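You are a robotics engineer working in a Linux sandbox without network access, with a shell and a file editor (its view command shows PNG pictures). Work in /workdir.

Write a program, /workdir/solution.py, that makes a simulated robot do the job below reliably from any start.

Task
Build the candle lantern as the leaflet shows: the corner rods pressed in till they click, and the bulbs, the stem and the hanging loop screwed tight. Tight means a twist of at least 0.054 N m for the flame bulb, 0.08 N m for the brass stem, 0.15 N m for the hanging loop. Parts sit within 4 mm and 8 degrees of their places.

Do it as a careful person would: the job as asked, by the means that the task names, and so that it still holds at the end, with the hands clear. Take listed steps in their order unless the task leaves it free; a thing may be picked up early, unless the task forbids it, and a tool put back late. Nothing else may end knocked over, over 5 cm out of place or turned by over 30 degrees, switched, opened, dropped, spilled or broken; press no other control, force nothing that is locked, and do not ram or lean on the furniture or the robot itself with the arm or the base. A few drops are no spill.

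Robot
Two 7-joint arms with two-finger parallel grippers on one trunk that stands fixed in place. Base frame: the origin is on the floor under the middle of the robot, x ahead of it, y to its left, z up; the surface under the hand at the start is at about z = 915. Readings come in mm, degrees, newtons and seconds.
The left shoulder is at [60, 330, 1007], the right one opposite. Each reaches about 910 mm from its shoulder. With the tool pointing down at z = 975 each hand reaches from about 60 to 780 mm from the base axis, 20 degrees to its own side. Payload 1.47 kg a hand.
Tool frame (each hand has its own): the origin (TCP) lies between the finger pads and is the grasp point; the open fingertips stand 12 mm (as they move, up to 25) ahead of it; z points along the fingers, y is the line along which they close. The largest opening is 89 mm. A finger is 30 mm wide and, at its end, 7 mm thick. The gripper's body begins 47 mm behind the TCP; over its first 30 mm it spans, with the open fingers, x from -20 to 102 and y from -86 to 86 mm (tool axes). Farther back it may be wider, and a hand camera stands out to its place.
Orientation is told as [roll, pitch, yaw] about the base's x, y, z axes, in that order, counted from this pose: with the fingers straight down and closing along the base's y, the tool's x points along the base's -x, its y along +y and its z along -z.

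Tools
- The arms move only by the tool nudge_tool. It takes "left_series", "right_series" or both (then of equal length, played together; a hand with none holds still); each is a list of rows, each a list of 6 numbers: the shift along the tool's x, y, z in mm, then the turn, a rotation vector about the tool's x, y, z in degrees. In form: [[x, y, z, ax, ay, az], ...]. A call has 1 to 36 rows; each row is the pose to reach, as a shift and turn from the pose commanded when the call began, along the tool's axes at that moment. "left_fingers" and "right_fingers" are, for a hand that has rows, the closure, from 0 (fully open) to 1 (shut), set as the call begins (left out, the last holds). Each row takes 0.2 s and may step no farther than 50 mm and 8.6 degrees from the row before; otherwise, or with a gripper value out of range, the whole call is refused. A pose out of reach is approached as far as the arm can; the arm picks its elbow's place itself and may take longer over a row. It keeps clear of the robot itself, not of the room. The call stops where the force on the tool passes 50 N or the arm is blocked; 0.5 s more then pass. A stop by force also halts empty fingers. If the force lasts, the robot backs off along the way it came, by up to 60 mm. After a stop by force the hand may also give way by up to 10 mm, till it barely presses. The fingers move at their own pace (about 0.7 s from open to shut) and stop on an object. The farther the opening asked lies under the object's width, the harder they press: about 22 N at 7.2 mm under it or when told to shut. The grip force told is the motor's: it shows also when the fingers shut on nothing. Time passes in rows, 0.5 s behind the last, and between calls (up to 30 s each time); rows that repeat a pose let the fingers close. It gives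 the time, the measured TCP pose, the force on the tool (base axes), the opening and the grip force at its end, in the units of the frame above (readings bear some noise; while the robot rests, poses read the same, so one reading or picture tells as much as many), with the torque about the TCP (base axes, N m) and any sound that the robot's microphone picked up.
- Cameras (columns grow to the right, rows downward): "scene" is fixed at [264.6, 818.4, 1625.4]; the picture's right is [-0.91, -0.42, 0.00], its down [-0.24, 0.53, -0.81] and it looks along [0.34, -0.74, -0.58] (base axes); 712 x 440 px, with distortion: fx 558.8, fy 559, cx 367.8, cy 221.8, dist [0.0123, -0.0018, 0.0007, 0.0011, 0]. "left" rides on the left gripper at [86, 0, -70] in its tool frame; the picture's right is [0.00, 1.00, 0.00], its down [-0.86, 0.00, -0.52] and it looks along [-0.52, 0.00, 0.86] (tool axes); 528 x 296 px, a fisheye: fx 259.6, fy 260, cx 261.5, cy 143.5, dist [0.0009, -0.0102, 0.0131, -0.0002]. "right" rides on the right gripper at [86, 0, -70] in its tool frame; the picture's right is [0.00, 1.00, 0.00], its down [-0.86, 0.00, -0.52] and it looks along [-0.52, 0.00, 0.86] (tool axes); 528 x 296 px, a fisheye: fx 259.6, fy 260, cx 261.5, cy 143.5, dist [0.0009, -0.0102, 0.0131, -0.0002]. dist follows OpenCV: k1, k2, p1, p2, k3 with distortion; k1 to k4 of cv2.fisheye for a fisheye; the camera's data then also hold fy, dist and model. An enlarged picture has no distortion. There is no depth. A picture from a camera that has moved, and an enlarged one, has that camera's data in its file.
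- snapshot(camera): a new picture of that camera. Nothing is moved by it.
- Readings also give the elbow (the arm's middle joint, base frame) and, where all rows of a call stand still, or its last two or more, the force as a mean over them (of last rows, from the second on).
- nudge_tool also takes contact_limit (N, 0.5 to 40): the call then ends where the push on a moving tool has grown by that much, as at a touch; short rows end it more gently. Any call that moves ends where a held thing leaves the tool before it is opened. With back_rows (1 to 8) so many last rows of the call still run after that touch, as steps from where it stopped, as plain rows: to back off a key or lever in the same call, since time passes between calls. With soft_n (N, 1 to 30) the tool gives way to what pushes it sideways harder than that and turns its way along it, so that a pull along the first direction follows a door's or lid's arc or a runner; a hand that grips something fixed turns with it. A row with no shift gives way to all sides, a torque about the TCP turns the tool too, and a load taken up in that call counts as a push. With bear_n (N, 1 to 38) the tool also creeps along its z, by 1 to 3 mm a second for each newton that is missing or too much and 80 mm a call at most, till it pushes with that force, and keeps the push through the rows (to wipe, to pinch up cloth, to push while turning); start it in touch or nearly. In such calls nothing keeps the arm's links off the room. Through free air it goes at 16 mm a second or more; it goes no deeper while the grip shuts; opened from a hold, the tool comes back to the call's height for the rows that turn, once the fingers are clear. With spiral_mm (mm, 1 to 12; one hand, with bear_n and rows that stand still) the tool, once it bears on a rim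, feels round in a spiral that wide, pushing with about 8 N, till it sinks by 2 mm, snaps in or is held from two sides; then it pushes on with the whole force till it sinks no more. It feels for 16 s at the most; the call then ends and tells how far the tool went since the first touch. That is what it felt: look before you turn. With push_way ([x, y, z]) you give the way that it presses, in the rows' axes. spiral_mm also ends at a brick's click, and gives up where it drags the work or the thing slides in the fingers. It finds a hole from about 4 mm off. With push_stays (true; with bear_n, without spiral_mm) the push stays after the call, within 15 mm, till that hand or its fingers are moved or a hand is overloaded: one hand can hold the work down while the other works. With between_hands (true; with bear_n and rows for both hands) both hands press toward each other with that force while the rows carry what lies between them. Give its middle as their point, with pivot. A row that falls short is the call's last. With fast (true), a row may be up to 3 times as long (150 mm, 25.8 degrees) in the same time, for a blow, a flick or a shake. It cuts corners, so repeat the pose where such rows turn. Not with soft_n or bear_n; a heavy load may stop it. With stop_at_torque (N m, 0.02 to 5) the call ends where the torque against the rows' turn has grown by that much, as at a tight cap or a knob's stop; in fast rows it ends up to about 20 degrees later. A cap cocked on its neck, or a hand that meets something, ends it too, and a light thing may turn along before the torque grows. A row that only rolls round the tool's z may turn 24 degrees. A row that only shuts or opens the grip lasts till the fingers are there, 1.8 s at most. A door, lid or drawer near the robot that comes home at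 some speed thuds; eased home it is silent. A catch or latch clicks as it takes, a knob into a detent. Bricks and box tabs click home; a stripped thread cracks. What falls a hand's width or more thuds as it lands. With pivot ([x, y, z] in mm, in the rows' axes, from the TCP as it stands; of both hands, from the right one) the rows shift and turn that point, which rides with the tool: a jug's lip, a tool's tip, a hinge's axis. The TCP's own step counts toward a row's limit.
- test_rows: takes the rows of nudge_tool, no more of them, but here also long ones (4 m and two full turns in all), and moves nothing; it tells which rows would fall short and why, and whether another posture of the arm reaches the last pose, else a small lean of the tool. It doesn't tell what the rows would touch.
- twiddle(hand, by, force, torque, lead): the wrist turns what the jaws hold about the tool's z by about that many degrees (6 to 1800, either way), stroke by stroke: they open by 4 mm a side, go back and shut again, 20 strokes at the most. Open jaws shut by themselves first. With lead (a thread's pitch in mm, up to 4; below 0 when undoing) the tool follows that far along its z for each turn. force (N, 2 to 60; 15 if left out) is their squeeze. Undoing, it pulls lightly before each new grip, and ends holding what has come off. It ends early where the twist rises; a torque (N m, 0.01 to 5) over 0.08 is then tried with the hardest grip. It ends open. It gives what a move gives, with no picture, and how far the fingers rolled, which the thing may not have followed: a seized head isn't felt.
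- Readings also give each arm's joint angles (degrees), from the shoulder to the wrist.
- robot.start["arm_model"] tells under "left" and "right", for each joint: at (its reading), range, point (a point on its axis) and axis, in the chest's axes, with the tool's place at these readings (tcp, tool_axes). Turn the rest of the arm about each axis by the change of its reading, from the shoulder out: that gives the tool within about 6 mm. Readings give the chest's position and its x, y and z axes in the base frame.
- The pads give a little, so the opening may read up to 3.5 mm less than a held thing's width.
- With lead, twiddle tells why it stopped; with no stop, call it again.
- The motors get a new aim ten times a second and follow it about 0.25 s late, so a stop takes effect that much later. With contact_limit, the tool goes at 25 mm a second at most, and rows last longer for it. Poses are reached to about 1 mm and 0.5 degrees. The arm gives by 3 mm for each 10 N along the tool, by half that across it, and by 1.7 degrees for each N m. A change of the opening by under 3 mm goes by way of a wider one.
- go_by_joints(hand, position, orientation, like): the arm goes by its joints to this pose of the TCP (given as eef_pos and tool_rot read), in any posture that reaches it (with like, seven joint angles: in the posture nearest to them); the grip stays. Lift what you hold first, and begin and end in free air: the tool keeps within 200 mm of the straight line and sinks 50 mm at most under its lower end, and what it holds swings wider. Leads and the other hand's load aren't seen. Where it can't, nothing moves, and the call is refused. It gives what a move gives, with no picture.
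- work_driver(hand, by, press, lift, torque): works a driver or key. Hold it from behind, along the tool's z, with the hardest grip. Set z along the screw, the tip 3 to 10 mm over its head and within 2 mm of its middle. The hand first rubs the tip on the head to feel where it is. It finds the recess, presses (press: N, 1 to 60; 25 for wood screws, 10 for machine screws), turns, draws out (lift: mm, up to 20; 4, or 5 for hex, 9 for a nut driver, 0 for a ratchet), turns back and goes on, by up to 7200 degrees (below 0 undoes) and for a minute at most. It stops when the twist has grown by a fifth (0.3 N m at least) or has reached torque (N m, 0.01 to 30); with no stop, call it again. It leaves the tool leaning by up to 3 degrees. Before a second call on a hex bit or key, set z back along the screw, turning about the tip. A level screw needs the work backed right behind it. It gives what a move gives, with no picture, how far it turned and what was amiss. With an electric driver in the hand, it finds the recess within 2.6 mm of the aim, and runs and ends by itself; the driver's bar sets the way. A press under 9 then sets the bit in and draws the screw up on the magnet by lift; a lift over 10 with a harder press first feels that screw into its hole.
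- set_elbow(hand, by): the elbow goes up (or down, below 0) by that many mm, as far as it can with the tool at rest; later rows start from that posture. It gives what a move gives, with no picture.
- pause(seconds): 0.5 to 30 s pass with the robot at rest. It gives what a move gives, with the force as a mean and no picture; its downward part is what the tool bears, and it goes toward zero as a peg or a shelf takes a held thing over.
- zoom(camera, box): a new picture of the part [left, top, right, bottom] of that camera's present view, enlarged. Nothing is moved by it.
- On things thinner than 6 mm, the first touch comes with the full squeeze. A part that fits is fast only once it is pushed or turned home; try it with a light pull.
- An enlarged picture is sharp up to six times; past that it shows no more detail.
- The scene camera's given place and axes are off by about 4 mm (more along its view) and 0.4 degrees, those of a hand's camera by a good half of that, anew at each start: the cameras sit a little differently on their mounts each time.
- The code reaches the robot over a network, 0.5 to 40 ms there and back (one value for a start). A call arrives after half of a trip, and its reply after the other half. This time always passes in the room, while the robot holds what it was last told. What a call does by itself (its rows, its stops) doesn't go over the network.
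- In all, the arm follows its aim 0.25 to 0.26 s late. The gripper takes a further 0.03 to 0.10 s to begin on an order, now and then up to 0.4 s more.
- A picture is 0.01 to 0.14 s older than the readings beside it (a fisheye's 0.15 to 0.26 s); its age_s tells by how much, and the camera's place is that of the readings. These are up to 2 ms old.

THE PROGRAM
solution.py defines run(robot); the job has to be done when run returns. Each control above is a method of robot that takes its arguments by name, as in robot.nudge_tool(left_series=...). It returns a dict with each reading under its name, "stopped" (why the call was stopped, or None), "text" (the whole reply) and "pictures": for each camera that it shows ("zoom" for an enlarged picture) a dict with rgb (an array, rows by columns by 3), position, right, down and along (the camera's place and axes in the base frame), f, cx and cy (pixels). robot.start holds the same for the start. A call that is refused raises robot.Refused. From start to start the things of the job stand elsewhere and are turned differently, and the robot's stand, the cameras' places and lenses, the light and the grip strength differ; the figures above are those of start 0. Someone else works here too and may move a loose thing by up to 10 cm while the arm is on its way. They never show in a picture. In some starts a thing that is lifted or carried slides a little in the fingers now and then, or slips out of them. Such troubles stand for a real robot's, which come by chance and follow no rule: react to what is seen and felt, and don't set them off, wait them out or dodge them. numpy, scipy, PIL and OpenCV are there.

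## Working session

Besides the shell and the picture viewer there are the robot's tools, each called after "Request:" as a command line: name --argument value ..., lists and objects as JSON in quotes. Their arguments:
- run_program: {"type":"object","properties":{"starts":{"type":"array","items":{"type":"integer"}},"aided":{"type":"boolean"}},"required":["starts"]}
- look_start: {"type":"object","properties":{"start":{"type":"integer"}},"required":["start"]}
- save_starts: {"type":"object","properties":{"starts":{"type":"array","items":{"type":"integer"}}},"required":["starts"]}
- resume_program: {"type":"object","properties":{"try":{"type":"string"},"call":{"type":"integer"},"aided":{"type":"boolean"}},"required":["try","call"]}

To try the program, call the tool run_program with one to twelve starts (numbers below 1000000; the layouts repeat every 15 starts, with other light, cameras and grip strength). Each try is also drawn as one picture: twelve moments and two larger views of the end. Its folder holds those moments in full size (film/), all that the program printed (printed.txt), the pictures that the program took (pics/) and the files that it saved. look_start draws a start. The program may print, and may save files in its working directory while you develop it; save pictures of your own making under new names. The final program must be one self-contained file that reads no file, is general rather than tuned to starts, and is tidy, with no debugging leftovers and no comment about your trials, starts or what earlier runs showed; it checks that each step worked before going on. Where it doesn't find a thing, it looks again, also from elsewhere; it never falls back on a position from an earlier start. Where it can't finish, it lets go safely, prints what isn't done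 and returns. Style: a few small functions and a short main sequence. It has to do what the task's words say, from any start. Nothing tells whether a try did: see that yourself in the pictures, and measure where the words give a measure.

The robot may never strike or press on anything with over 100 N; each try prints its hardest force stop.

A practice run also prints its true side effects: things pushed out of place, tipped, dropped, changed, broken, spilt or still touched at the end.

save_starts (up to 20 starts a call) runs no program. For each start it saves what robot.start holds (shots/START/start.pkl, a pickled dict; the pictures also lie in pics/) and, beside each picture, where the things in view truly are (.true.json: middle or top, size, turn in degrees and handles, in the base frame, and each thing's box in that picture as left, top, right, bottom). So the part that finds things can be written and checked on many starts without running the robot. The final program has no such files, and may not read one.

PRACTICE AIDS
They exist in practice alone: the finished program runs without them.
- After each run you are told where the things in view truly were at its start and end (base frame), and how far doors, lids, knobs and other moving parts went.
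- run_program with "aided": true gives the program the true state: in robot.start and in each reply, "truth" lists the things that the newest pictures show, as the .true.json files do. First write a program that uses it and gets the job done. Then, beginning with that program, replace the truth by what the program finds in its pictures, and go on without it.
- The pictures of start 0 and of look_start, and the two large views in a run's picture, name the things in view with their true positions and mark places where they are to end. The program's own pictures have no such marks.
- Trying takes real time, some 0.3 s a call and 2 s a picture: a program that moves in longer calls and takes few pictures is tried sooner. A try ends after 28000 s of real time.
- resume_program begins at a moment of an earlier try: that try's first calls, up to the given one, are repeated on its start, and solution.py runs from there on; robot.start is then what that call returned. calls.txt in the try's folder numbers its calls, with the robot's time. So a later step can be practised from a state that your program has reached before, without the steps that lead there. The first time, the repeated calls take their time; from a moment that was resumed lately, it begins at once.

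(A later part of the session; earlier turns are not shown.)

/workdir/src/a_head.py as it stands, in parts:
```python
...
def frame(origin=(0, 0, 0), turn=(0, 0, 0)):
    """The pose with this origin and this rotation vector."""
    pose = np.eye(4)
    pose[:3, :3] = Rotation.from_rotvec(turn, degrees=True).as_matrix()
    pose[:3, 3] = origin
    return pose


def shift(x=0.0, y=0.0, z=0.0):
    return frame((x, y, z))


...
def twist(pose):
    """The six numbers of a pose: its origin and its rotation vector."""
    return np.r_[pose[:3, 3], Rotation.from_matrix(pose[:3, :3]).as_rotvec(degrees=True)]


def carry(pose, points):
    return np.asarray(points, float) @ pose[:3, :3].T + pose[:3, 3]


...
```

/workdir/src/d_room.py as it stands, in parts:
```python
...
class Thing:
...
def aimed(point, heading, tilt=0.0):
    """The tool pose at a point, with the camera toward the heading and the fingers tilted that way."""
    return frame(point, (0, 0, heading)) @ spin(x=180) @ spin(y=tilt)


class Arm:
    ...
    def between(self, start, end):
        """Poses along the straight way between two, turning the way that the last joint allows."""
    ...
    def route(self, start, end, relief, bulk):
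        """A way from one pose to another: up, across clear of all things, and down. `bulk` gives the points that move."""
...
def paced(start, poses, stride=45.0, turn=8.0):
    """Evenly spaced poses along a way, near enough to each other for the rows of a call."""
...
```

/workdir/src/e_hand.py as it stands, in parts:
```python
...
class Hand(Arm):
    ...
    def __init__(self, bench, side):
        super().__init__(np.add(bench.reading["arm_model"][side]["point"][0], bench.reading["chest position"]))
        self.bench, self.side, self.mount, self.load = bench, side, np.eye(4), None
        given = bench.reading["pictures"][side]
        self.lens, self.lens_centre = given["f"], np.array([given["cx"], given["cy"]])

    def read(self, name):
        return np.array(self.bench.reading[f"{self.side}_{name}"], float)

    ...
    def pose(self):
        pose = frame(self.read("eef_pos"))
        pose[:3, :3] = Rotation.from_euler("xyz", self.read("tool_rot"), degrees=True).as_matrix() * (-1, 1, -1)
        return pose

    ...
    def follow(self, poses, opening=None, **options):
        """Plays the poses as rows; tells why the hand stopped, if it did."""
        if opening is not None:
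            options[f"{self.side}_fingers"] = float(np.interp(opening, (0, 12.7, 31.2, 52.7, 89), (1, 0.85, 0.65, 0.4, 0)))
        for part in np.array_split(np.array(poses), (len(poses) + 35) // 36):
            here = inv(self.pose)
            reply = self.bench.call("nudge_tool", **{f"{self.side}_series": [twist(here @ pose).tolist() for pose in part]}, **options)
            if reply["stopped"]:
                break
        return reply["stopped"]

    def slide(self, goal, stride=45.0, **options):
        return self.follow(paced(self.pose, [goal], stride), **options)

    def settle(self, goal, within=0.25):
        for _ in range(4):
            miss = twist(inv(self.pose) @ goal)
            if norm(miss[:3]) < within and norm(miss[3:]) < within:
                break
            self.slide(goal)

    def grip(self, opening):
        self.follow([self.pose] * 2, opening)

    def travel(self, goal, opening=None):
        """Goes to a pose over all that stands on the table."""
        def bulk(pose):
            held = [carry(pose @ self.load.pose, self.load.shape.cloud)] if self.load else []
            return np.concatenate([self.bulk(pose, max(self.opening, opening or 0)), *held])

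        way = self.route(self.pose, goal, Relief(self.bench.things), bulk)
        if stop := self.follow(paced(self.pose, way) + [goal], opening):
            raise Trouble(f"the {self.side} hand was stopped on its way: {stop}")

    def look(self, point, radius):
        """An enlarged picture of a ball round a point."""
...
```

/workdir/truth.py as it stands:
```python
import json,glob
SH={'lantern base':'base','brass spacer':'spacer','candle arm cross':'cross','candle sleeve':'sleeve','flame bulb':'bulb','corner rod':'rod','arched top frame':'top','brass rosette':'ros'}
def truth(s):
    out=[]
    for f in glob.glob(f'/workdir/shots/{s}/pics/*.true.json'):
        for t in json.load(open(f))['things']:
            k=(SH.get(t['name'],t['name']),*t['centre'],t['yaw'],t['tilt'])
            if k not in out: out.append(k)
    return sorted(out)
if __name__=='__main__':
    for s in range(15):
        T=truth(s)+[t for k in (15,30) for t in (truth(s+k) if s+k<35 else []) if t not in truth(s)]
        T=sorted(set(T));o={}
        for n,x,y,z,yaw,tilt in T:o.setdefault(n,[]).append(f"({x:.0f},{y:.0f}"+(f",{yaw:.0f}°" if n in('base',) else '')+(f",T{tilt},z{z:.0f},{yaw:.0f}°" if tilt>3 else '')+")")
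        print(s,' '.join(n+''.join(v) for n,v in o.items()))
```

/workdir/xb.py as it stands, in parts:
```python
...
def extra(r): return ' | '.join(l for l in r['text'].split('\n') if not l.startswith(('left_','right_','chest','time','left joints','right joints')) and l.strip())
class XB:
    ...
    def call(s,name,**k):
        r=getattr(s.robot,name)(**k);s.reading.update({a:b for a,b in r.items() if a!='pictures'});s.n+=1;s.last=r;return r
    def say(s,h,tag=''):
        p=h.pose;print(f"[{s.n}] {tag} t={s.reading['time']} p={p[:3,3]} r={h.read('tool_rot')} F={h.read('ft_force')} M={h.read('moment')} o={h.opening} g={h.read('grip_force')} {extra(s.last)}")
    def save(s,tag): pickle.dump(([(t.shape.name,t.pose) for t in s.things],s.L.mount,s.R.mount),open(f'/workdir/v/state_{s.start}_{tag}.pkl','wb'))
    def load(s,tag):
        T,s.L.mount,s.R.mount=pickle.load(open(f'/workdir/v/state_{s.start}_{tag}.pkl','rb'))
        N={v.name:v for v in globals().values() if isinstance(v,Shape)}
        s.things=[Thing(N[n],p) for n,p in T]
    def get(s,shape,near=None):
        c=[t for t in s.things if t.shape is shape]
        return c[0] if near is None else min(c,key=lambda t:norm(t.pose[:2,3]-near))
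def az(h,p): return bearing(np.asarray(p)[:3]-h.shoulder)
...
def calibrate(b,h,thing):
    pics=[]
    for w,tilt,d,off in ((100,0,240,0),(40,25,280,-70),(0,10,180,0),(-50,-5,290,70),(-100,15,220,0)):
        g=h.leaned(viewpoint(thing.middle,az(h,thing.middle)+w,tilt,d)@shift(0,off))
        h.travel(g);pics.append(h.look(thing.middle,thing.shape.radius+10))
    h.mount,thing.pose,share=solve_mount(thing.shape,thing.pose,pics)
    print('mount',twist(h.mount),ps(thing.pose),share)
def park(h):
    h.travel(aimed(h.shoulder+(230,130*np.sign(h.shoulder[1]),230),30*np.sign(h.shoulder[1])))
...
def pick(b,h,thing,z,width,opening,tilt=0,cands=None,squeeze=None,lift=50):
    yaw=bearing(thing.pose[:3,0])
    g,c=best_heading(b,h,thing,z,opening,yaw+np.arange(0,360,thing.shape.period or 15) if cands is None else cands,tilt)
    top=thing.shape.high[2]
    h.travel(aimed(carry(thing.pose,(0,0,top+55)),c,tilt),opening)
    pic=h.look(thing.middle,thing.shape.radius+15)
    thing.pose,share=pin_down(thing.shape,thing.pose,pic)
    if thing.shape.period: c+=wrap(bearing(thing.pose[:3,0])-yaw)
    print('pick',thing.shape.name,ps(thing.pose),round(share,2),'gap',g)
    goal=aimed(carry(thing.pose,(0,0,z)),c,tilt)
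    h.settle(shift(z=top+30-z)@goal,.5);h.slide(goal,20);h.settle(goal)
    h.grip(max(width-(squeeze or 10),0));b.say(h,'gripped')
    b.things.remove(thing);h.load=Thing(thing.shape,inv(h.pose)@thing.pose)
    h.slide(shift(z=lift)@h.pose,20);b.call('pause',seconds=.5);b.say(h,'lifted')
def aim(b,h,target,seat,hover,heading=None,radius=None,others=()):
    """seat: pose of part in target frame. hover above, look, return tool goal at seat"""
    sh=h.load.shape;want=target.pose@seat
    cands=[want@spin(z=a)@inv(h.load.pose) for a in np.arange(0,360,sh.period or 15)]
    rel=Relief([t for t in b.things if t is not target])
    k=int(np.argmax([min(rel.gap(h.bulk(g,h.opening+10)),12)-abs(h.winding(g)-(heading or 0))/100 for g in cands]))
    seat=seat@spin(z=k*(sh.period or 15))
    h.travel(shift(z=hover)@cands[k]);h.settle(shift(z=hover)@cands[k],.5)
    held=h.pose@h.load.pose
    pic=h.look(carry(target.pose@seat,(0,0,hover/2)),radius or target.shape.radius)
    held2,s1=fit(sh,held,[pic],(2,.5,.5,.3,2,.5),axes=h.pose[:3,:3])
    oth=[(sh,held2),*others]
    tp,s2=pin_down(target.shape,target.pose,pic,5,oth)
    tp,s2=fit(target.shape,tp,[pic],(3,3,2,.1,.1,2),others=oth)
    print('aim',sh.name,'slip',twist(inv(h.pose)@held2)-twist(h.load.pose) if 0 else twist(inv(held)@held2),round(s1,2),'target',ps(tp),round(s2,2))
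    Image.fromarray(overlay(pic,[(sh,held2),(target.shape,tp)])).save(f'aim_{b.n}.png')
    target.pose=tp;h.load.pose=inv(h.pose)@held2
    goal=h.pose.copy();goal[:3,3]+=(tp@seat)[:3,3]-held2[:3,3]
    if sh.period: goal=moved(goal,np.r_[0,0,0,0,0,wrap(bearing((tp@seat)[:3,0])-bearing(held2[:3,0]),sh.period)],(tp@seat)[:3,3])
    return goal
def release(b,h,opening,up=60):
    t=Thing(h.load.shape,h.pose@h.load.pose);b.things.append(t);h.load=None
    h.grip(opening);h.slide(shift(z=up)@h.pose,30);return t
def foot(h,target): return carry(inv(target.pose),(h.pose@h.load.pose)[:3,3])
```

View /workdir/runs/010_start4/film.png

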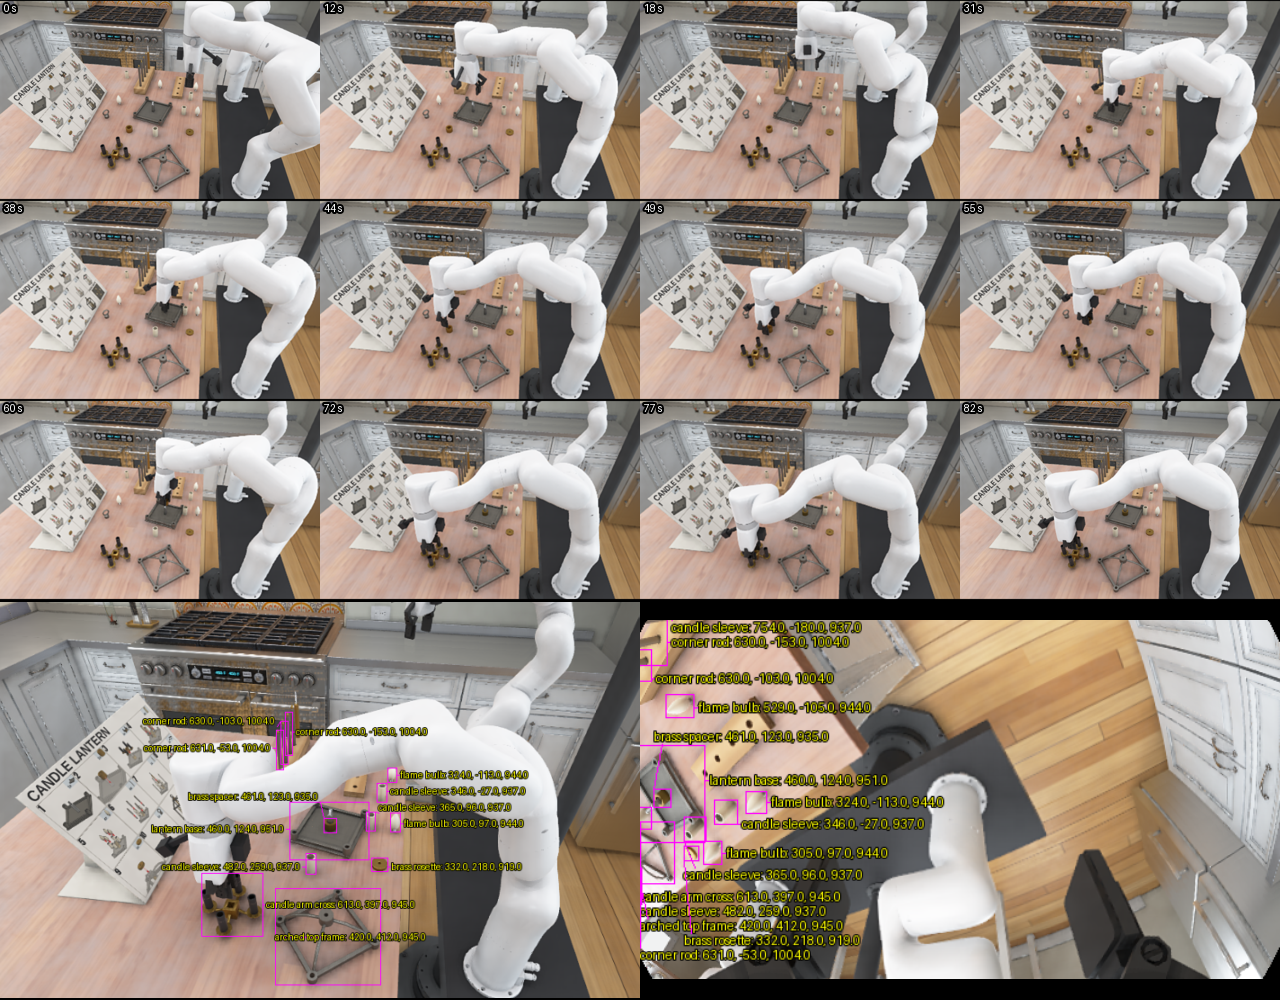

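```bash
cd /workdir && cat > solution.py <<'E'
import sys;sys.path.insert(0,'/workdir')
from xb import *
def run(robot):
    b=XB(robot,4);h=b.L
    park(b.R)
    def rel(cmd,goal,n=1,hold=0,**k):
        rows=[twist(inv(cmd)@p).tolist() for p in np.linspace(cmd,goal,n+1)[1:]];rows+=[rows[-1]]*hold
        b.call('nudge_tool',left_series=rows,**k);return goal
    def e(g): return np.round(np.r_[h.pose[:3,3]-g[:3,3],twist(h.pose@inv(g))[3:]],1).tolist()
    for P,hd in (((605,253,1040),169),((462,122,1060),20)):
        g=aimed(P,hd,0);h.travel(g);print('arrive',e(g));cmd=g
        for i in range(3): b.call('pause',seconds=.5);print(' p',e(g))
        for i in range(5):
            h.slide(g);print(' fix',e(g))
        cmd=h.pose.copy();g0=cmd.copy()
        for i in range(5):
            cmd=rel(cmd,shift(z=-5)@cmd);print(' down',e(cmd))
        for i in range(6):
            cmd=rel(cmd,shift(x=.4)@cmd);print(' x',e(g0)[:2],end='')
        print()
        for i in range(6):
            cmd=rel(cmd,shift(x=-.4)@cmd);print(' x',e(g0)[:2],end='')
        print()
        for i in range(6):
            cmd=rel(cmd,shift(y=.4)@cmd);print(' y',e(g0)[:2],end='')
        print()
        for i in range(6):
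            cmd=rel(cmd,shift(y=-.4)@cmd);print(' y',e(g0)[:2],end='')
        print()
E
```

```text
(no output)
```

Request:
run_program --starts '[4]'

```text
start 4: the program ran to its end; ended at 73 s after 78 calls; force stops 0; side effects: none; picture: runs/011_start4/film.png
truly, at the start (base frame, mm): lantern base middle [522.0, 114.0, 951.0], turned 168.0 degrees; brass spacer middle [604.0, 253.0, 926.0], turned -86.0 degrees; candle arm cross middle [614.0, 398.0, 945.0], turned -88.0 degrees; candle sleeve middle [482.0, 259.0, 937.0], turned -160.0 degrees; candle sleeve middle [346.0, -27.0, 937.0], turned -31.0 degrees; candle sleeve middle [371.0, 95.0, 937.0], turned -177.0 degrees; candle sleeve middle [754.0, -180.0, 937.0], turned -163.0 degrees; arched top frame middle [420.0, 412.0, 945.0], turned -140.0 degrees; brass rosette middle [332.0, 218.0, 919.0], turned 140.0 degrees; flame bulb middle [713.0, 78.0, 944.0], turned -175.0 degrees; corner rod middle [631.0, -53.0, 1004.0], turned 180.0 degrees; flame bulb middle [305.0, 97.0, 944.0], turned 147.0 degrees; corner rod middle [630.0, -103.0, 1004.0], turned 180.0 degrees; flame bulb middle [324.0, -113.0, 944.0], turned 94.0 degrees; corner rod middle [630.0, -153.0, 1004.0], turned 180.0 degrees; flame bulb middle [529.0, -105.0, 944.0], turned 23.0 degrees
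truly, at the end (base frame, mm): lantern base middle [522.0, 114.0, 951.0], turned 168.0 degrees; brass spacer middle [604.0, 253.0, 926.0], turned -86.0 degrees; candle arm cross middle [614.0, 398.0, 945.0], turned -88.0 degrees; candle sleeve middle [482.0, 259.0, 937.0], turned -160.0 degrees; candle sleeve middle [346.0, -27.0, 937.0], turned -31.0 degrees; candle sleeve middle [371.0, 95.0, 937.0], turned -177.0 degrees; candle sleeve middle [754.0, -180.0, 937.0], turned -163.0 degrees; arched top frame middle [420.0, 412.0, 945.0], turned -140.0 degrees; brass rosette middle [332.0, 218.0, 919.0], turned 140.0 degrees; flame bulb middle [713.0, 78.0, 944.0], turned -175.0 degrees; corner rod middle [631.0, -53.0, 1004.0], turned 180.0 degrees; flame bulb middle [305.0, 97.0, 944.0], turned 147.0 degrees; corner rod middle [630.0, -103.0, 1004.0], turned 180.0 degrees; flame bulb middle [324.0, -113.0, 944.0], turned 94.0 degrees; corner rod middle [630.0, -153.0, 1004.0], turned 180.0 degrees; flame bulb middle [529.0, -105.0, 944.0], turned 23.0 degrees
arrive [2.1, 0.0, 0.7, 0.1, -0.2, -0.1]
 p [1.9, 0.0, 0.8, 0.1, -0.2, -0.1]
 p [1.9, 0.0, 0.8, 0.1, -0.2, -0.1]
 p [1.9, 0.0, 0.8, 0.1, -0.2, -0.1]
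 fix [-0.2, -0.5, -0.6, 0.1, -0.2, -0.1]
 fix [-0.3, -0.3, 0.6, -0.0, 0.3, -0.1]
 fix [-0.5, 0.4, -0.6, 0.1, -0.1, 0.4]
 fix [-0.6, 0.0, 0.7, -0.5, -0.2, -0.1]
 fix [0.9, 0.0, -0.5, 0.1, 0.4, -0.2]
 down [-0.9, 0.6, 0.2, -0.1, 0.0, 0.1]
 down [-0.7, 0.0, 0.6, -0.1, 0.0, 0.0]
 down [-0.3, -1.2, 0.8, -0.1, -0.1, 0.0]
 down [0.2, -0.6, 0.3, -0.1, -0.1, 0.1]
 down [0.1, -0.2, 0.2, -0.1, -0.1, 0.1]
 x [-0.1, -0.2] x [-0.1, -0.2] x [1.1, -0.8] x [1.1, 0.2] x [1.0, 0.0] x [2.1, 0.4]
 x [1.8, 1.4] x [1.1, 0.0] x [0.2, 0.9] x [0.5, 0.6] x [0.4, 0.6] x [-0.6, 0.4]
 y [-0.8, 1.5] y [-0.8, 1.4] y [-0.8, 1.4] y [-1.1, 2.5] y [-1.0, 2.4] y [-1.0, 2.3]
 y [-1.0, 2.3] y [-0.9, 1.3] y [0.4, 0.5] y [0.3, 0.6] y [0.3, 0.6] y [0.3, 0.6]
arrive [-0.2, -0.4, -0.6, 0.3, -0.2, 0.1]
 p [0.1, -0.3, -0.5, 0.3, -0.2, 0.2]
 p [0.1, -0.2, -0.5, 0.3, -0.2, 0.2]
 p [0.1, -0.2, -0.5, 0.3, -0.2, 0.2]
 fix [0.2, -0.2, -0.4, 0.2, 0.3, -0.2]
 fix [-0.2, 0.1, 0.3, -0.2, -0.3, -0.2]
 fix [-0.4, -0.1, -0.5, -0.3, 0.2, 0.3]
 fix [-0.1, -0.5, 0.9, 0.3, -0.1, -0.1]
 fix [-0.6, 0.8, -0.5, 0.3, -0.1, 0.0]
 down [0.3, -0.1, -0.2, 0.0, 0.0, 0.0]
 down [0.2, -0.2, -1.1, -0.0, 0.1, 0.0]
 down [0.7, -0.4, 0.0, 0.0, 0.0, 0.0]
 down [-0.7, -0.2, 0.1, -0.0, 0.1, -0.1]
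 down [0.0, 0.6, 0.6, 0.0, 0.0, 0.0]
 x [1.0, -0.1] x [1.0, -0.2] x [1.0, -0.1] x [1.0, -0.2] x [2.1, 0.1] x [2.1, -1.1]
 x [2.1, -1.0] x [2.1, 0.0] x [2.1, -0.1] x [2.1, -1.0] x [1.2, -0.4] x [1.0, -0.2]
 y [1.1, -0.3] y [1.1, -0.3] y [1.1, 0.8] y [1.0, 0.7] y [0.8, 1.8] y [-0.1, 2.3]
 y [0.0, 2.2] y [0.0, 2.2] y [-0.3, 0.5] y [-0.6, 0.4] y [-0.6, 0.4] y [-0.4, -0.6]
```

```bash
cd /workdir && python3 - <<'E'
s=open('src/e_hand.py').read()
s=s.replace('''        self.lens, self.lens_centre =''','''        self.aim = self.pose
        self.lens, self.lens_centre =''')
s=s.replace('''            here = inv(self.pose)
            reply = self.bench.call("nudge_tool", **{f"{self.side}_series": [twist(here @ pose).tolist() for pose in part]}, **options)
            if reply["stopped"]:
''','''            rows = [twist(inv(self.aim) @ pose).tolist() for pose in part]
            reply = self.bench.call("nudge_tool", **{f"{self.side}_series": rows}, **options)
            miss = twist(inv(part[-1]) @ self.pose)
            self.aim = self.pose if reply["stopped"] or norm(miss) > 4 else part[-1] @ frame(0.3 * miss[:3], 0.3 * miss[3:])
            if reply["stopped"]:
''')
s=s.replace("return self.follow(paced(self.pose, [goal], stride), **options)","return self.follow(paced(self.aim, [goal], stride), **options)")
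s=s.replace("self.follow([self.pose] * 2, opening)","self.follow([self.aim] * 2, opening)")
s=s.replace("way = self.route(self.pose, goal","way = self.route(self.aim, goal").replace("paced(self.pose, way)","paced(self.aim, way)")
s=s.replace('''    def settle(self, goal, within=0.25):
        for _ in range(4):
            miss = twist(inv(self.pose) @ goal)
            if norm(miss[:3]) < within and norm(miss[3:]) < within:
                break
            self.slide(goal)
''','''    def settle(self, goal):
        for _ in range(3):
            self.slide(goal)
            if norm((self.pose - goal)[:2, 3]) < 0.9:
                break
''')
open('src/e_hand.py','w').write(s)
s=open('xb.py').read()
s=s.replace("h.settle(shift(z=top+30-z)@goal,.5);h.slide(goal,20);h.settle(goal)","h.settle(shift(z=top+30-z)@goal);h.slide(goal,20)")
s=s.replace("h.slide(shift(z=lift)@h.pose,20);b.call('pause',seconds=.5);b.say(h,'lifted')","""h.slide(shift(z=lift)@h.aim,20);b.call('pause',seconds=.5);b.say(h,'lifted')
    if h.read('grip_force')<5:
        b.things.append(thing);h.load=None;h.grip(opening);pick(b,h,thing,z,width,opening,tilt,cands,squeeze,lift)""")
s=s.replace(";h.settle(shift(z=hover)@cands[k],.5)","")
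s=s.replace("h.load=Thing(thing.shape,inv(h.pose)@thing.pose)","h.load=Thing(thing.shape,inv(h.pose)@thing.pose);h.load.pose[1,3]=0")
s=s.replace("h.slide(shift(z=up)@h.pose,30)","h.slide(shift(z=up)@h.aim,30)")
s=s.replace("{extra(s.last)}\")","{extra(s.last).replace('the force on the tool changed by as much as was asked; the commanded pose now lies on the row'+chr(39)+'s line, as far along as the tool got','touch')}\")")
open('xb.py','w').write(s)
E
cat > solution.py <<'E'
import sys;sys.path.insert(0,'/workdir')
from xb import *
def run(robot):
    b=XB(robot,4);h=b.L
    park(b.R)
    base=b.get(BASE);calibrate(b,h,base)
    pick(b,h,b.get(SPACER),30,30,50)
    g=aim(b,h,base,shift(z=9),80)
    h.settle(shift(z=66)@g);h.slide(shift(z=-3)@g,5,contact_limit=6);b.say(h,'spacer in');print(foot(h,base))
    sp=release(b,h,45)
    pick(b,h,b.get(CROSS),42,26,35)
    g=aim(b,h,base,shift(z=31),70,others=[sp])
    h.settle(shift(z=44)@g);h.slide(shift(z=-3)@g,5,contact_limit=6);b.say(h,'cross in');print(foot(h,base))
    cr=release(b,h,35)
    for near in ((482,259),(346,-27)):
        pick(b,h,b.get(SLEEVE,near),52,22,44)
        k=0 if near[0]>400 else 1
        g=aim(b,h,cr,SOCKETS[k]@shift(z=16),65)
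        h.settle(shift(z=48)@g);h.slide(shift(z=-3)@g,5,contact_limit=6);b.say(h,'sleeve in');print(foot(h,cr))
        release(b,h,36)
    pick(b,h,b.get(BULB,(305,97)),44,24,46)
    g=aim(b,h,cr,SOCKETS[0]@shift(z=60),25)
    h.settle(shift(z=4)@g);h.slide(shift(z=-12)@g,2,contact_limit=4);b.say(h,'bulb in');print(foot(h,cr))
    b.save('b')
    for i in range(3):
        b.call('twiddle',hand='left',by=360,force=10,torque=0.065,lead=1.5);b.say(h,'twiddle')
    h.aim=h.pose
    h.slide(shift(z=60)@h.pose);h.look(carry(cr.pose,(0,0,60)),70)
E
```

```text
(no output)
```

Request:
run_program --starts '[4]' --aided true

```text
start 4: the program ran to its end; ended at 127 s after 88 calls; force stops 0; side effects: none; picture: runs/012_start4/film.png
truly, at the start (base frame, mm): lantern base middle [522.0, 114.0, 951.0], turned 168.0 degrees; brass spacer middle [604.0, 253.0, 926.0], turned -86.0 degrees; candle arm cross middle [614.0, 398.0, 945.0], turned -88.0 degrees; candle sleeve middle [482.0, 259.0, 937.0], turned -160.0 degrees; candle sleeve middle [346.0, -27.0, 937.0], turned -31.0 degrees; candle sleeve middle [371.0, 95.0, 937.0], turned -177.0 degrees; candle sleeve middle [754.0, -180.0, 937.0], turned -163.0 degrees; arched top frame middle [420.0, 412.0, 945.0], turned -140.0 degrees; brass rosette middle [332.0, 218.0, 919.0], turned 140.0 degrees; flame bulb middle [713.0, 78.0, 944.0], turned -175.0 degrees; corner rod middle [631.0, -53.0, 1004.0], turned 180.0 degrees; flame bulb middle [305.0, 97.0, 944.0], turned 147.0 degrees; corner rod middle [630.0, -103.0, 1004.0], turned 180.0 degrees; flame bulb middle [324.0, -113.0, 944.0], turned 94.0 degrees; corner rod middle [630.0, -153.0, 1004.0], turned 180.0 degrees; flame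 bulb middle [529.0, -105.0, 944.0], turned 23.0 degrees
truly, at the end (base frame, mm): lantern base middle [522.0, 114.0, 951.0], turned 168.0 degrees; brass spacer middle [523.0, 115.0, 935.0], turned -95.0 degrees; candle arm cross middle [522.0, 114.0, 976.0], turned -102.0 degrees; candle sleeve middle [458.0, -12.0, 926.0], turned -174.0 degrees; candle sleeve middle [658.0, 61.0, 926.0], turned 83.0 degrees; candle sleeve middle [371.0, 95.0, 937.0], turned -177.0 degrees; candle sleeve middle [754.0, -180.0, 937.0], turned -163.0 degrees; arched top frame middle [420.0, 412.0, 945.0], turned -140.0 degrees; brass rosette middle [332.0, 218.0, 919.0], turned 140.0 degrees; flame bulb middle [713.0, 78.0, 944.0], turned -175.0 degrees; corner rod middle [631.0, -53.0, 1004.0], turned 180.0 degrees; flame bulb middle [599.0, -7.0, 926.0], turned 156.0 degrees; corner rod middle [630.0, -103.0, 1004.0], turned 180.0 degrees; flame bulb middle [324.0, -113.0, 944.0], turned 94.0 degrees; corner rod middle [630.0, -153.0, 1004.0], turned 180.0 degrees; flame bulb middle [529.0, -105.0, 944.0], turned 23.0 degrees
.5 stopped in row 7 (left hand): touch
[-0.1   1.08 54.12]
pick sleeve [482.78 259.17   0.  ] rot [  -0.     -0.   -157.64] 0.89 gap 15.995282982040983
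[45] gripped t=61.3 p=[482.5 258.9 966.6] r=[  0.   -0.1 169.9] F=[-0.3  0.5  0.2] M=[ 0.04 -0.01  0.  ] o=21.9 g=23.7 
[47] lifted t=63.4 p=[ 482.2  257.3 1017.6] r=[  0.   -0.1 169.9] F=[ 0.5 -0.9 -0.4] M=[-0.02  0.   -0.01] o=21.9 g=23.5 
aim sleeve slip [ 0.37 -0.69 -0.64 -0.19 -0.13  0.03] 0.89 target [527.28 109.6   51.26] rot [  0.75  -0.41 -99.32] 0.26
[53] sleeve in t=70.3 p=[ 519.2   61.6 1056.5] r=[ -0.6   0.7 150.4] F=[0.  0.4 1. ] M=[-0.02 -0.04  0.03] o=21.1 g=22.3 stopped in row 9 (left hand): touch
[47.72  0.85 38.22]
pick sleeve [346.71 -27.55   0.  ] rot [  0.    0.  -32.4] 0.92 gap 15.947458466965884
[60] gripped t=77.4 p=[345.2 -29.9 965.5] r=[  0.2  -0.2 133.7] F=[-0.9 -0.6  1. ] M=[ 0.02  0.   -0.03] o=21.3 g=22.5 
[62] lifted t=79.5 p=[ 346.7  -30.7 1017.7] r=[  0.2  -0.2 133.7] F=[ 0.   0.  -0.5] M=[-0.01  0.01  0.02] o=21.3 g=27.9 
aim sleeve slip [-0.47 -0.02 -0.53 -0.16  0.11  0.01] 0.88 target [530.15 110.37  49.94] rot [   0.74   -0.44 -102.12] 0.37
[68] sleeve in t=86.7 p=[ 574.2   98.5 1056. ] r=[ -0.4   1.1 156.8] F=[0.3 0.4 1.5] M=[ 0.01  0.02 -0.02] o=21.3 g=27.1 stopped in row 8 (left hand): touch
[ 1.97 46.15 39.48]
pick bulb [305.29  96.18   0.  ] rot [  0.     0.   145.32] 0.92 gap 15.955029599477287
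[76] gripped t=95.8 p=[306.4  96.4 959.3] r=[  0.2  -0.2 132.2] F=[ 0.5  0.2 -0.1] M=[-0.03 -0.03  0.02] o=23.5 g=26.7 
[78] lifted t=97.9 p=[ 304.6   97.3 1010.4] r=[  0.2  -0.2 132.2] F=[ 0.4  0.1 -0.3] M=[-0.02 -0.02 -0.02] o=23.5 g=27.6 
aim bulb slip [-0.08  0.3  -0.37 -0.1  -1.08 -0.01] 0.73 target [525.44 105.74  49.62] rot [  0.76  -0.42 -99.1 ] 0.37
[83] bulb in t=104.2 p=[ 516.5   61.  1058.3] r=[ -0.6   0.1 109.8] F=[-1.3 -0.2 -0.1] M=[0. 0. 0.] o=23.5 g=27.2 
[45.08 -1.07 49.24]
[84] twiddle t=122.2 p=[ 515.9   60.4 1054.8] r=[ -0.1   0.5 179.3] F=[0.1 0.4 0.2] M=[-0.01 -0.01  0.  ] o=0.3 g=22.8 fingers rolled: 110.0 | strokes: 2 | stopped: the grip shut on nothing
[85] twiddle t=124.2 p=[ 515.9   60.4 1054.8] r=[ -0.1   0.5 179.3] F=[ 0.   0.5 -0.7] M=[ 0.01 -0.02  0.  ] o=0.3 g=22.5 fingers rolled: 0.0 | strokes: 0 | stopped: the jaws are shut, and hold nothing
[86] twiddle t=126.3 p=[ 515.9   60.4 1054.8] r=[ -0.1   0.5 179.3] F=[ 0.3 -0.4  0.2] M=[ 0.04  0.01 -0.05] o=0.3 g=22.8 fingers rolled: 0.0 | strokes: 0 | stopped: the jaws are shut, and hold nothing
```

```bash
cd /workdir; head -c 2500 runs/012*/printed.txt
```

```text
mount [-0.31 -0.82  1.15 -0.5   0.03  0.2 ] [522.97 114.33  -1.87] rot [  0.05  -0.4  168.02] 0.9106602059357964
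pick spacer [605.45 252.99   0.  ] rot [  0.     0.   -84.83] 0.8 gap 15.970402024214932
[18] gripped t=29.9 p=[605. 251. 944.] r=[  0.3   0.  169. ] F=[0.3 0.2 0. ] M=[0.   0.01 0.01] o=27.5 g=25.0 
[20] lifted t=32.0 p=[606.6 251.7 994.5] r=[  0.3   0.  169. ] F=[-1.   0.2 -1.3] M=[0.02 0.01 0.01] o=27.5 g=25.4 
aim spacer slip [-0.35 -1.81 -0.94  0.14 -0.04  0.  ] 0.91 target [521.87 113.98  -1.7 ] rot [  0.12  -0.36 168.06] 0.74
[24] spacer in t=38.1 p=[524.9 113.8 952.9] r=[  0.4  -0.1 151.9] F=[ 0.1 -3.1  3.4] M=[-0.02  0.04  0.02] o=27.5 g=24.6 
[-1.12 -0.64  9.67]
pick cross [615.75 396.87   0.  ] rot [  0.     0.   -88.63] 0.63 gap 15.949971248919926
[31] gripped t=46.3 p=[618.1 396.2 957. ] r=[   0.2    0.3 -178.5] F=[1.  0.5 0.6] M=[ 0.02 -0.05  0.01] o=26.2 g=26.5 
[33] lifted t=48.5 p=[ 619.6  395.2 1005.3] r=[   0.2    0.3 -178.5] F=[ 0.1 -0.1 -3.4] M=[ 0.01 -0.01 -0.05] o=26.2 g=26.4 
aim cross slip [ 0.45  0.05 -1.47  0.61 -0.02 -0.06] 0.62 target [522.34 113.19  -2.09] rot [  0.11  -0.32 167.89] 0.82
[38] cross in t=54.4 p=[ 524.5  111.8 1010.5] r=[ -0.1   0.4 168.1] F=[ 1.   1.  -1.4] M=[ 0.05 -0.04  0.  ] o=26.2 g=26.5 stopped in row 7 (left hand): touch
[-0.1   1.08 54.12]
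pick sleeve [482.78 259.17   0.  ] rot [  -0.     -0.   -157.64] 0.89 gap 15.995282982040983
[45] gripped t=61.3 p=[482.5 258.9 966.6] r=[  0.   -0.1 169.9] F=[-0.3  0.5  0.2] M=[ 0.04 -0.01  0.  ] o=21.9 g=23.7 
[47] lifted t=63.4 p=[ 482.2  257.3 1017.6] r=[  0.   -0.1 169.9] F=[ 0.5 -0.9 -0.4] M=[-0.02  0.   -0.01] o=21.9 g=23.5 
aim sleeve slip [ 0.37 -0.69 -0.64 -0.19 -0.13  0.03] 0.89 target [527.28 109.6   51.26] rot [  0.75  -0.41 -99.32] 0.26
[53] sleeve in t=70.3 p=[ 519.2   61.6 1056.5] r=[ -0.6   0.7 150.4] F=[0.  0.4 1. ] M=[-0.02 -0.04  0.03] o=21.1 g=22.3 stopped in row 9 (left hand): touch
[47.72  0.85 38.22]
pick sleeve [346.71 -27.55   0.  ] rot [  0.    0.  -32.4] 0.92 gap 15.947458466965884
[60] gripped t=77.4 p=[345.2 -29.9 965.5] r=[  0.2  -0.2 133.7] F=[-0.9 -0.6  1. ] M=[ 0.02  0.   -0.03] o=21.3 g=22.5 
[62] lifted t=79.5 p=[ 346.7  -30.7 1017.7] r=[  0.2  -0.2 133.7] F=[ 0.   0.  -0.5] M=[-0.01  0.01  0.02] o=21.3 g=27.9 
aim sleeve slip [-0.47 -0.02 -0.53 -0.16  0.11  0.01] 0.88 target [530.15 110.37  49.94] rot [   0.74   -0.44 -102.12] 0.37
[68] sleeve in t=86.7 p=[ 574.2   98.5 1056. ] r=[ -0.4   1.1 156.8] F=[0.3 0.4 1.5] M=[ 
```

```bash
cd /workdir && cat > solution.py <<'E'
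import sys;sys.path.insert(0,'/workdir')
from xb import *
def run(robot):
    b=XB(robot,4);h=b.L
    park(b.R)
    cmd=[h.pose]
    def go(g,hold=1,stride=45,**k):
        P=paced(cmd[0],h.between(cmd[0],g)[1:],stride);P+=[g]*hold
        b.call('nudge_tool',left_series=[twist(inv(cmd[0])@p).tolist() for p in P],**k);cmd[0]=g
    def e(g): return ' '.join(f'{v:5.1f}' for v in np.r_[h.pose[:3,3]-g[:3,3],twist(h.pose@inv(g))[3:]])
    rng=np.random.default_rng(0)
    for i in range(10):
        P=np.array([rng.uniform(300,600),rng.uniform(50,400),1130]);g=aimed(P,az(h,P)+rng.uniform(-130,130))
        go(g);s=e(g);g=shift(z=-30)@g;go(g,0,20);s+=' |'+e(g);g=shift(z=-20)@g;go(g,0,5,contact_limit=5);s+=' |'+e(g)
        go(g,1,left_fingers=float(i%2));s+=' |'+e(g)[:17]
        print(s)
        go(shift(z=50)@g)
    for i in range(3):
        P=np.array([rng.uniform(300,600),rng.uniform(50,400),1130]);g=aimed(P,az(h,P)+rng.uniform(-130,130))
        go(g);t=b.reading['time']
        b.call('go_by_joints',hand='left',position=g[:3,3].tolist(),orientation=Rotation.from_matrix(g[:3,:3]*(-1,1,-1)).as_euler('xyz',degrees=True).tolist(),like=h.read('joint angles').tolist())
        print(e(g),b.reading['time']-t,h.read('joint angles'),extra(b.last))
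E
```

```text
(no output)
```

Request:
run_program --starts '[4]' --aided true

```text
start 4: the program ran to its end; ended at 107 s after 57 calls; force stops 0; side effects: none; picture: runs/013_start4/film.png
truly, at the start (base frame, mm): lantern base middle [522.0, 114.0, 951.0], turned 168.0 degrees; brass spacer middle [604.0, 253.0, 926.0], turned -86.0 degrees; candle arm cross middle [614.0, 398.0, 945.0], turned -88.0 degrees; candle sleeve middle [482.0, 259.0, 937.0], turned -160.0 degrees; candle sleeve middle [346.0, -27.0, 937.0], turned -31.0 degrees; candle sleeve middle [371.0, 95.0, 937.0], turned -177.0 degrees; candle sleeve middle [754.0, -180.0, 937.0], turned -163.0 degrees; arched top frame middle [420.0, 412.0, 945.0], turned -140.0 degrees; brass rosette middle [332.0, 218.0, 919.0], turned 140.0 degrees; flame bulb middle [713.0, 78.0, 944.0], turned -175.0 degrees; corner rod middle [631.0, -53.0, 1004.0], turned 180.0 degrees; flame bulb middle [305.0, 97.0, 944.0], turned 147.0 degrees; corner rod middle [630.0, -103.0, 1004.0], turned 180.0 degrees; flame bulb middle [324.0, -113.0, 944.0], turned 94.0 degrees; corner rod middle [630.0, -153.0, 1004.0], turned 180.0 degrees; flame bulb middle [529.0, -105.0, 944.0], turned 23.0 degrees
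truly, at the end (base frame, mm): lantern base middle [522.0, 114.0, 951.0], turned 168.0 degrees; brass spacer middle [604.0, 253.0, 926.0], turned -86.0 degrees; candle arm cross middle [614.0, 398.0, 945.0], turned -88.0 degrees; candle sleeve middle [482.0, 259.0, 937.0], turned -160.0 degrees; candle sleeve middle [346.0, -27.0, 937.0], turned -31.0 degrees; candle sleeve middle [371.0, 95.0, 937.0], turned -177.0 degrees; candle sleeve middle [754.0, -180.0, 937.0], turned -163.0 degrees; arched top frame middle [420.0, 412.0, 945.0], turned -140.0 degrees; brass rosette middle [332.0, 218.0, 919.0], turned 140.0 degrees; flame bulb middle [713.0, 78.0, 944.0], turned -175.0 degrees; corner rod middle [631.0, -53.0, 1004.0], turned 180.0 degrees; flame bulb middle [305.0, 97.0, 944.0], turned 147.0 degrees; corner rod middle [630.0, -103.0, 1004.0], turned 180.0 degrees; flame bulb middle [324.0, -113.0, 944.0], turned 94.0 degrees; corner rod middle [630.0, -153.0, 1004.0], turned 180.0 degrees; flame bulb middle [529.0, -105.0, 944.0], turned 23.0 degrees
 -2.2   1.2   0.5  -0.2  -0.1   0.1 | -0.9   0.1   0.9  -0.1  -0.1   0.1 |  0.5  -0.6  -0.5  -0.1  -0.1   0.1 |  0.5  -0.5  -0.6
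 -1.4   1.6  -0.2  -0.0  -0.2   0.1 | -0.8   1.5  -0.6  -0.0   0.0   0.1 |  0.4   0.6  -0.7  -0.1  -0.1   0.1 |  0.4   0.7  -0.7
  1.4  -0.2   0.2  -0.2   0.2   0.1 |  1.0   0.6   0.6  -0.2   0.2   0.2 | -0.1  -0.3  -0.3  -0.2   0.2   0.2 | -0.1  -0.3  -0.1
 -0.4  -0.7  -0.3  -0.1   0.2   0.2 | -0.2  -0.1   1.4  -0.1   0.2   0.2 |  0.5   0.2  -0.7  -0.0   0.3   0.2 |  0.1   0.2  -0.2
  1.1   1.6  -0.5   0.2   0.1   0.1 |  0.3   1.1  -0.8   0.1   0.2   0.1 |  0.5   1.0  -2.3   0.3   0.2   0.1 |  0.6   0.7  -1.7
 -0.1  -2.4   1.2  -0.2  -0.1   0.3 | -2.0  -1.7   0.6  -0.1  -0.0   0.3 | -0.6   0.8  -0.3   0.0   0.0   0.4 | -0.5   0.7  -0.2
  0.2   0.7  -0.9   0.0  -0.2   0.0 |  0.4   0.5  -1.3   0.0  -0.2   0.1 | -0.1   0.7  -0.1   0.0  -0.2   0.1 | -0.2   0.7   0.0
  0.5   0.2   0.0  -0.0  -0.1   0.3 |  0.2   0.4   1.5  -0.1  -0.0   0.2 | -0.8   0.2   0.2  -0.0  -0.1   0.2 | -0.9  -0.0   0.2
 -2.0   1.1  -0.3   0.1   0.0  -0.2 | -1.5   1.1   0.6   0.1  -0.1  -0.2 | -0.4   0.8   0.0   0.1   0.0  -0.2 | -0.4   0.7   0.0
 -1.0   1.0   1.1   0.2   0.1   0.1 | -0.7   1.9   1.5   0.1   0.2   0.1 | -0.4   1.8   0.0   0.1   0.2   0.1 | -0.4   1.8   0.1
  0.2  -0.4  -0.1  -0.0  -0.1   0.3 0.7000000000000028 [ 24.2  -0.5  -6.3  90.7   0.   89.6 -94.5] 
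 -0.0   0.4  -0.3  -0.0  -0.1   0.0 0.7999999999999972 [ 20.4  -1.1  -8.4  91.4  -0.2  89.6 -49.3] 
 -0.3   0.4  -0.6  -0.0   0.0   0.1 0.7000000000000028 [ -0.2 -16.5  -3.6 107.1  -1.1  89.3 113.9]
```

```bash
cd /workdir && cat >> xb.py <<'E'
def insert(b,h,g,target,entry,off=(0,0),force=10):
    g=shift(*off)@g
    h.settle(shift(z=entry+3)@g);print(' err',(h.pose-g)[:2,3])
    h.slide(shift(z=-2)@g,5,contact_limit=6);b.say(h,'in');print('  foot',foot(h,target))
    if h.pose[2,3]-g[2,3]>1.5:
        h.follow([h.aim]*8,bear_n=force,soft_n=2);b.say(h,'bear');print('  foot',foot(h,target));h.aim=h.pose
    if h.pose[2,3]-g[2,3]>1.5:
        h.follow([h.aim]*4,bear_n=force,spiral_mm=4);b.say(h,'spiral');print('  foot',foot(h,target));h.aim=h.pose
def rel2(b,h,opening,pose,up=60):
    t=release(b,h,opening,up);t.pose=pose;return t
E
cat > solution.py <<'E'
import sys;sys.path.insert(0,'/workdir')
from xb import *
def run(robot):
    b=XB(robot,4);h=b.L
    park(b.R)
    base=b.get(BASE);calibrate(b,h,base)
    pick(b,h,b.get(SPACER),30,30,50)
    g=aim(b,h,base,shift(z=9),80);insert(b,h,g,base,62,(1.5,0))
    sp=rel2(b,h,45,base.pose@shift(z=9))
    pick(b,h,b.get(CROSS),42,26,35)
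    g=aim(b,h,base,shift(z=31),70,others=[sp]);insert(b,h,g,base,40,(1.5,0))
    cr=rel2(b,h,35,base.pose@shift(z=31))
    for near in ((482,259),(346,-27)):
        pick(b,h,b.get(SLEEVE,near),52,22,44)
        k=0 if near[0]>400 else 1
        g=aim(b,h,cr,SOCKETS[k]@shift(z=16),65);insert(b,h,g,cr,44,(2*k,0))
        rel2(b,h,36,cr.pose@SOCKETS[k]@shift(z=16))
    pick(b,h,b.get(BULB,(305,97)),44,24,46)
    g=aim(b,h,cr,SOCKETS[0]@shift(z=60),25)
    h.settle(shift(z=4)@g);h.slide(shift(z=-12)@g,2,contact_limit=4);b.say(h,'bulb in');print(foot(h,cr))
    b.save('b')
    for i in range(2):
        b.call('twiddle',hand='left',by=720,force=10,torque=0.065,lead=1.5);b.say(h,'twiddle')
    h.aim=h.pose
    h.slide(shift(z=60)@h.pose);h.look(carry(cr.pose,(0,0,60)),70)
E
```

```text
(no output)
```

Request:
run_program --starts '[4]' --aided true

```text
start 4: the program ran to its end; ended at 199 s after 89 calls; force stops 0; side effects: none; picture: runs/014_start4/film.png
truly, at the start (base frame, mm): lantern base middle [522.0, 114.0, 951.0], turned 168.0 degrees; brass spacer middle [604.0, 253.0, 926.0], turned -86.0 degrees; candle arm cross middle [614.0, 398.0, 945.0], turned -88.0 degrees; candle sleeve middle [482.0, 259.0, 937.0], turned -160.0 degrees; candle sleeve middle [346.0, -27.0, 937.0], turned -31.0 degrees; candle sleeve middle [371.0, 95.0, 937.0], turned -177.0 degrees; candle sleeve middle [754.0, -180.0, 937.0], turned -163.0 degrees; arched top frame middle [420.0, 412.0, 945.0], turned -140.0 degrees; brass rosette middle [332.0, 218.0, 919.0], turned 140.0 degrees; flame bulb middle [713.0, 78.0, 944.0], turned -175.0 degrees; corner rod middle [631.0, -53.0, 1004.0], turned 180.0 degrees; flame bulb middle [305.0, 97.0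, 944.0], turned 147.0 degrees; corner rod middle [630.0, -103.0, 1004.0], turned 180.0 degrees; flame bulb middle [324.0, -113.0, 944.0], turned 94.0 degrees; corner rod middle [630.0, -153.0, 1004.0], turned 180.0 degrees; flame bulb middle [529.0, -105.0, 944.0], turned 23.0 degrees
truly, at the end (base frame, mm): lantern base middle [519.0, 114.0, 951.0], turned 168.0 degrees; brass spacer middle [518.0, 114.0, 935.0], turned -97.0 degrees; candle arm cross middle [520.0, 114.0, 976.0], turned -102.0 degrees; candle sleeve middle [475.0, 123.0, 983.0], turned -175.0 degrees; candle sleeve middle [510.0, 69.0, 983.0], turned -15.0 degrees; candle sleeve middle [371.0, 95.0, 937.0], turned -177.0 degrees; candle sleeve middle [754.0, -180.0, 937.0], turned -163.0 degrees; arched top frame middle [420.0, 412.0, 945.0], turned -140.0 degrees; brass rosette middle [332.0, 218.0, 919.0], turned 140.0 degrees; flame bulb middle [713.0, 78.0, 944.0], turned -175.0 degrees; corner rod middle [631.0, -53.0, 1004.0], turned 180.0 degrees; flame bulb middle [475.0, 123.0, 1024.0], turned -10.0 degrees; corner rod middle [630.0, -103.0, 1004.0], turned 180.0 degrees; flame bulb middle [324.0, -113.0, 944.0], turned 94.0 degrees; corner rod middle [630.0, -153.0, 1004.0], turned 180.0 degrees; flame bulb middle [529.0, -105.0, 944.0], turned 23.0 degrees
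7 1016.7] r=[  0.2  -0.1 169.8] F=[ 0.5 -0.7 -0.4] M=[ 0.01 -0.01  0.04] o=22.2 g=23.6 
aim sleeve slip [-0.99 -0.09  0.95  0.39  0.19  0.  ] 0.9 target [520.72 113.57  30.71] rot [ -0.06   0.03 168.04] 0.81
 err [0.66 0.24]
[57] in t=93.3 p=[ 475.3  124.5 1012.6] r=[  0.1   0.  153.3] F=[-0.5 -0.3  0.3] M=[0.01 0.02 0.  ] o=22.2 g=23.6 
  foot [45.76 -1.53 16.08]
pick sleeve [345.69 -25.78   0.  ] rot [  0.     0.   -31.62] 0.96 gap 15.947458466965884
[64] gripped t=100.7 p=[345.4 -24.9 965. ] r=[  0.1   0.2 133.9] F=[-0.6 -0.1  0.3] M=[ 0.02 -0.02  0.02] o=21.2 g=27.7 
[66] lifted t=102.8 p=[ 347.7  -26.3 1014. ] r=[  0.1   0.2 133.9] F=[-0.2  0.1  0.5] M=[-0.01  0.03  0.  ] o=21.2 g=27.7 
aim sleeve slip [ 0.09  0.56  0.09 -0.45 -1.83  0.01] 0.64 target [520.87 114.57  31.29] rot [ -0.11   0.01 167.14] 0.69
 err [0.41 0.29]
[70] in t=107.3 p=[ 510.4   67.8 1052.8] r=[  0.1   0.5 153.5] F=[ 0.4 -0.3  0.9] M=[-0.01  0.   -0.01] o=21.2 g=27.4 stopped in row 4 (left hand): touch
  foot [-1.4  47.71 56.6 ]
[71] bear t=109.4 p=[ 510.8   67.4 1051.6] r=[  0.4   0.9 153.5] F=[-0.9 -0.9  9.4] M=[-0.04  0.12  0.03] o=21.2 g=27.3 
  foot [-2.16 48.35 55.4 ]
[72] spiral t=116.0 p=[ 508.8   66.6 1007.4] r=[ -3.6   1.9 153.6] F=[0.7 1.1 0.7] M=[ 0.    0.04 -0.01] o=21.2 g=27.6 the left tool went since the first touch: [-2.0, -0.7, -44.3] | stopped in row 4 (left hand): it sank and bears again, or is held from two sides; the commanded pose is now the measured one
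  foot [-1.98 46.39 11.37]
pick bulb [305.34  97.73   0.  ] rot [  0.     0.   147.79] 0.82 gap 15.955029599477287
[79] gripped t=124.0 p=[306.3  97.5 956.9] r=[ -0.1   0.  132. ] F=[ 0.4 -0.1  0.8] M=[0.01 0.01 0.02] o=23.0 g=27.2 
[81] lifted t=126.2 p=[ 306.9   97.8 1008.3] r=[ -0.1   0.  132. ] F=[ 0.4  1.1 -0.1] M=[ 0.    0.03 -0.03] o=23.0 g=27.5 
aim bulb slip [-0.59 -0.13  0.12 -0.3   0.06  0.02] 0.7 target [520.32 114.34  30.67] rot [ -0.16   0.03 169.69] 0.75
[85] bulb in t=130.7 p=[ 474.2  122.5 1043. ] r=[ -0.1  -0.2 151.1] F=[0.1 0.  0.1] M=[ 0.01  0.02 -0.02] o=23.0 g=27.8 stopped in row 6 (left hand): touch
[47.03 -0.25 55.65]
[86] twiddle t=175.8 p=[ 474.9  122.6 1039.1] r=[  0.6  -0.3 150.8] F=[ 0.3 -0.2  1.2] M=[ 0.02  0.01 -0.04] o=34.5 g=0.1 fingers rolled: 720.0 | strokes: 6
[87] twiddle t=197.5 p=[ 475.8  124.1 1037.8] r=[  1.2  -0.4 154.3] F=[ 0.2 -0.5 -0.3] M=[0.   0.01 0.05] o=34.5 g=0.0 fingers rolled: 154.0 | strokes: 4 | stopped: the twist at the wrist rose to the torque asked for
```

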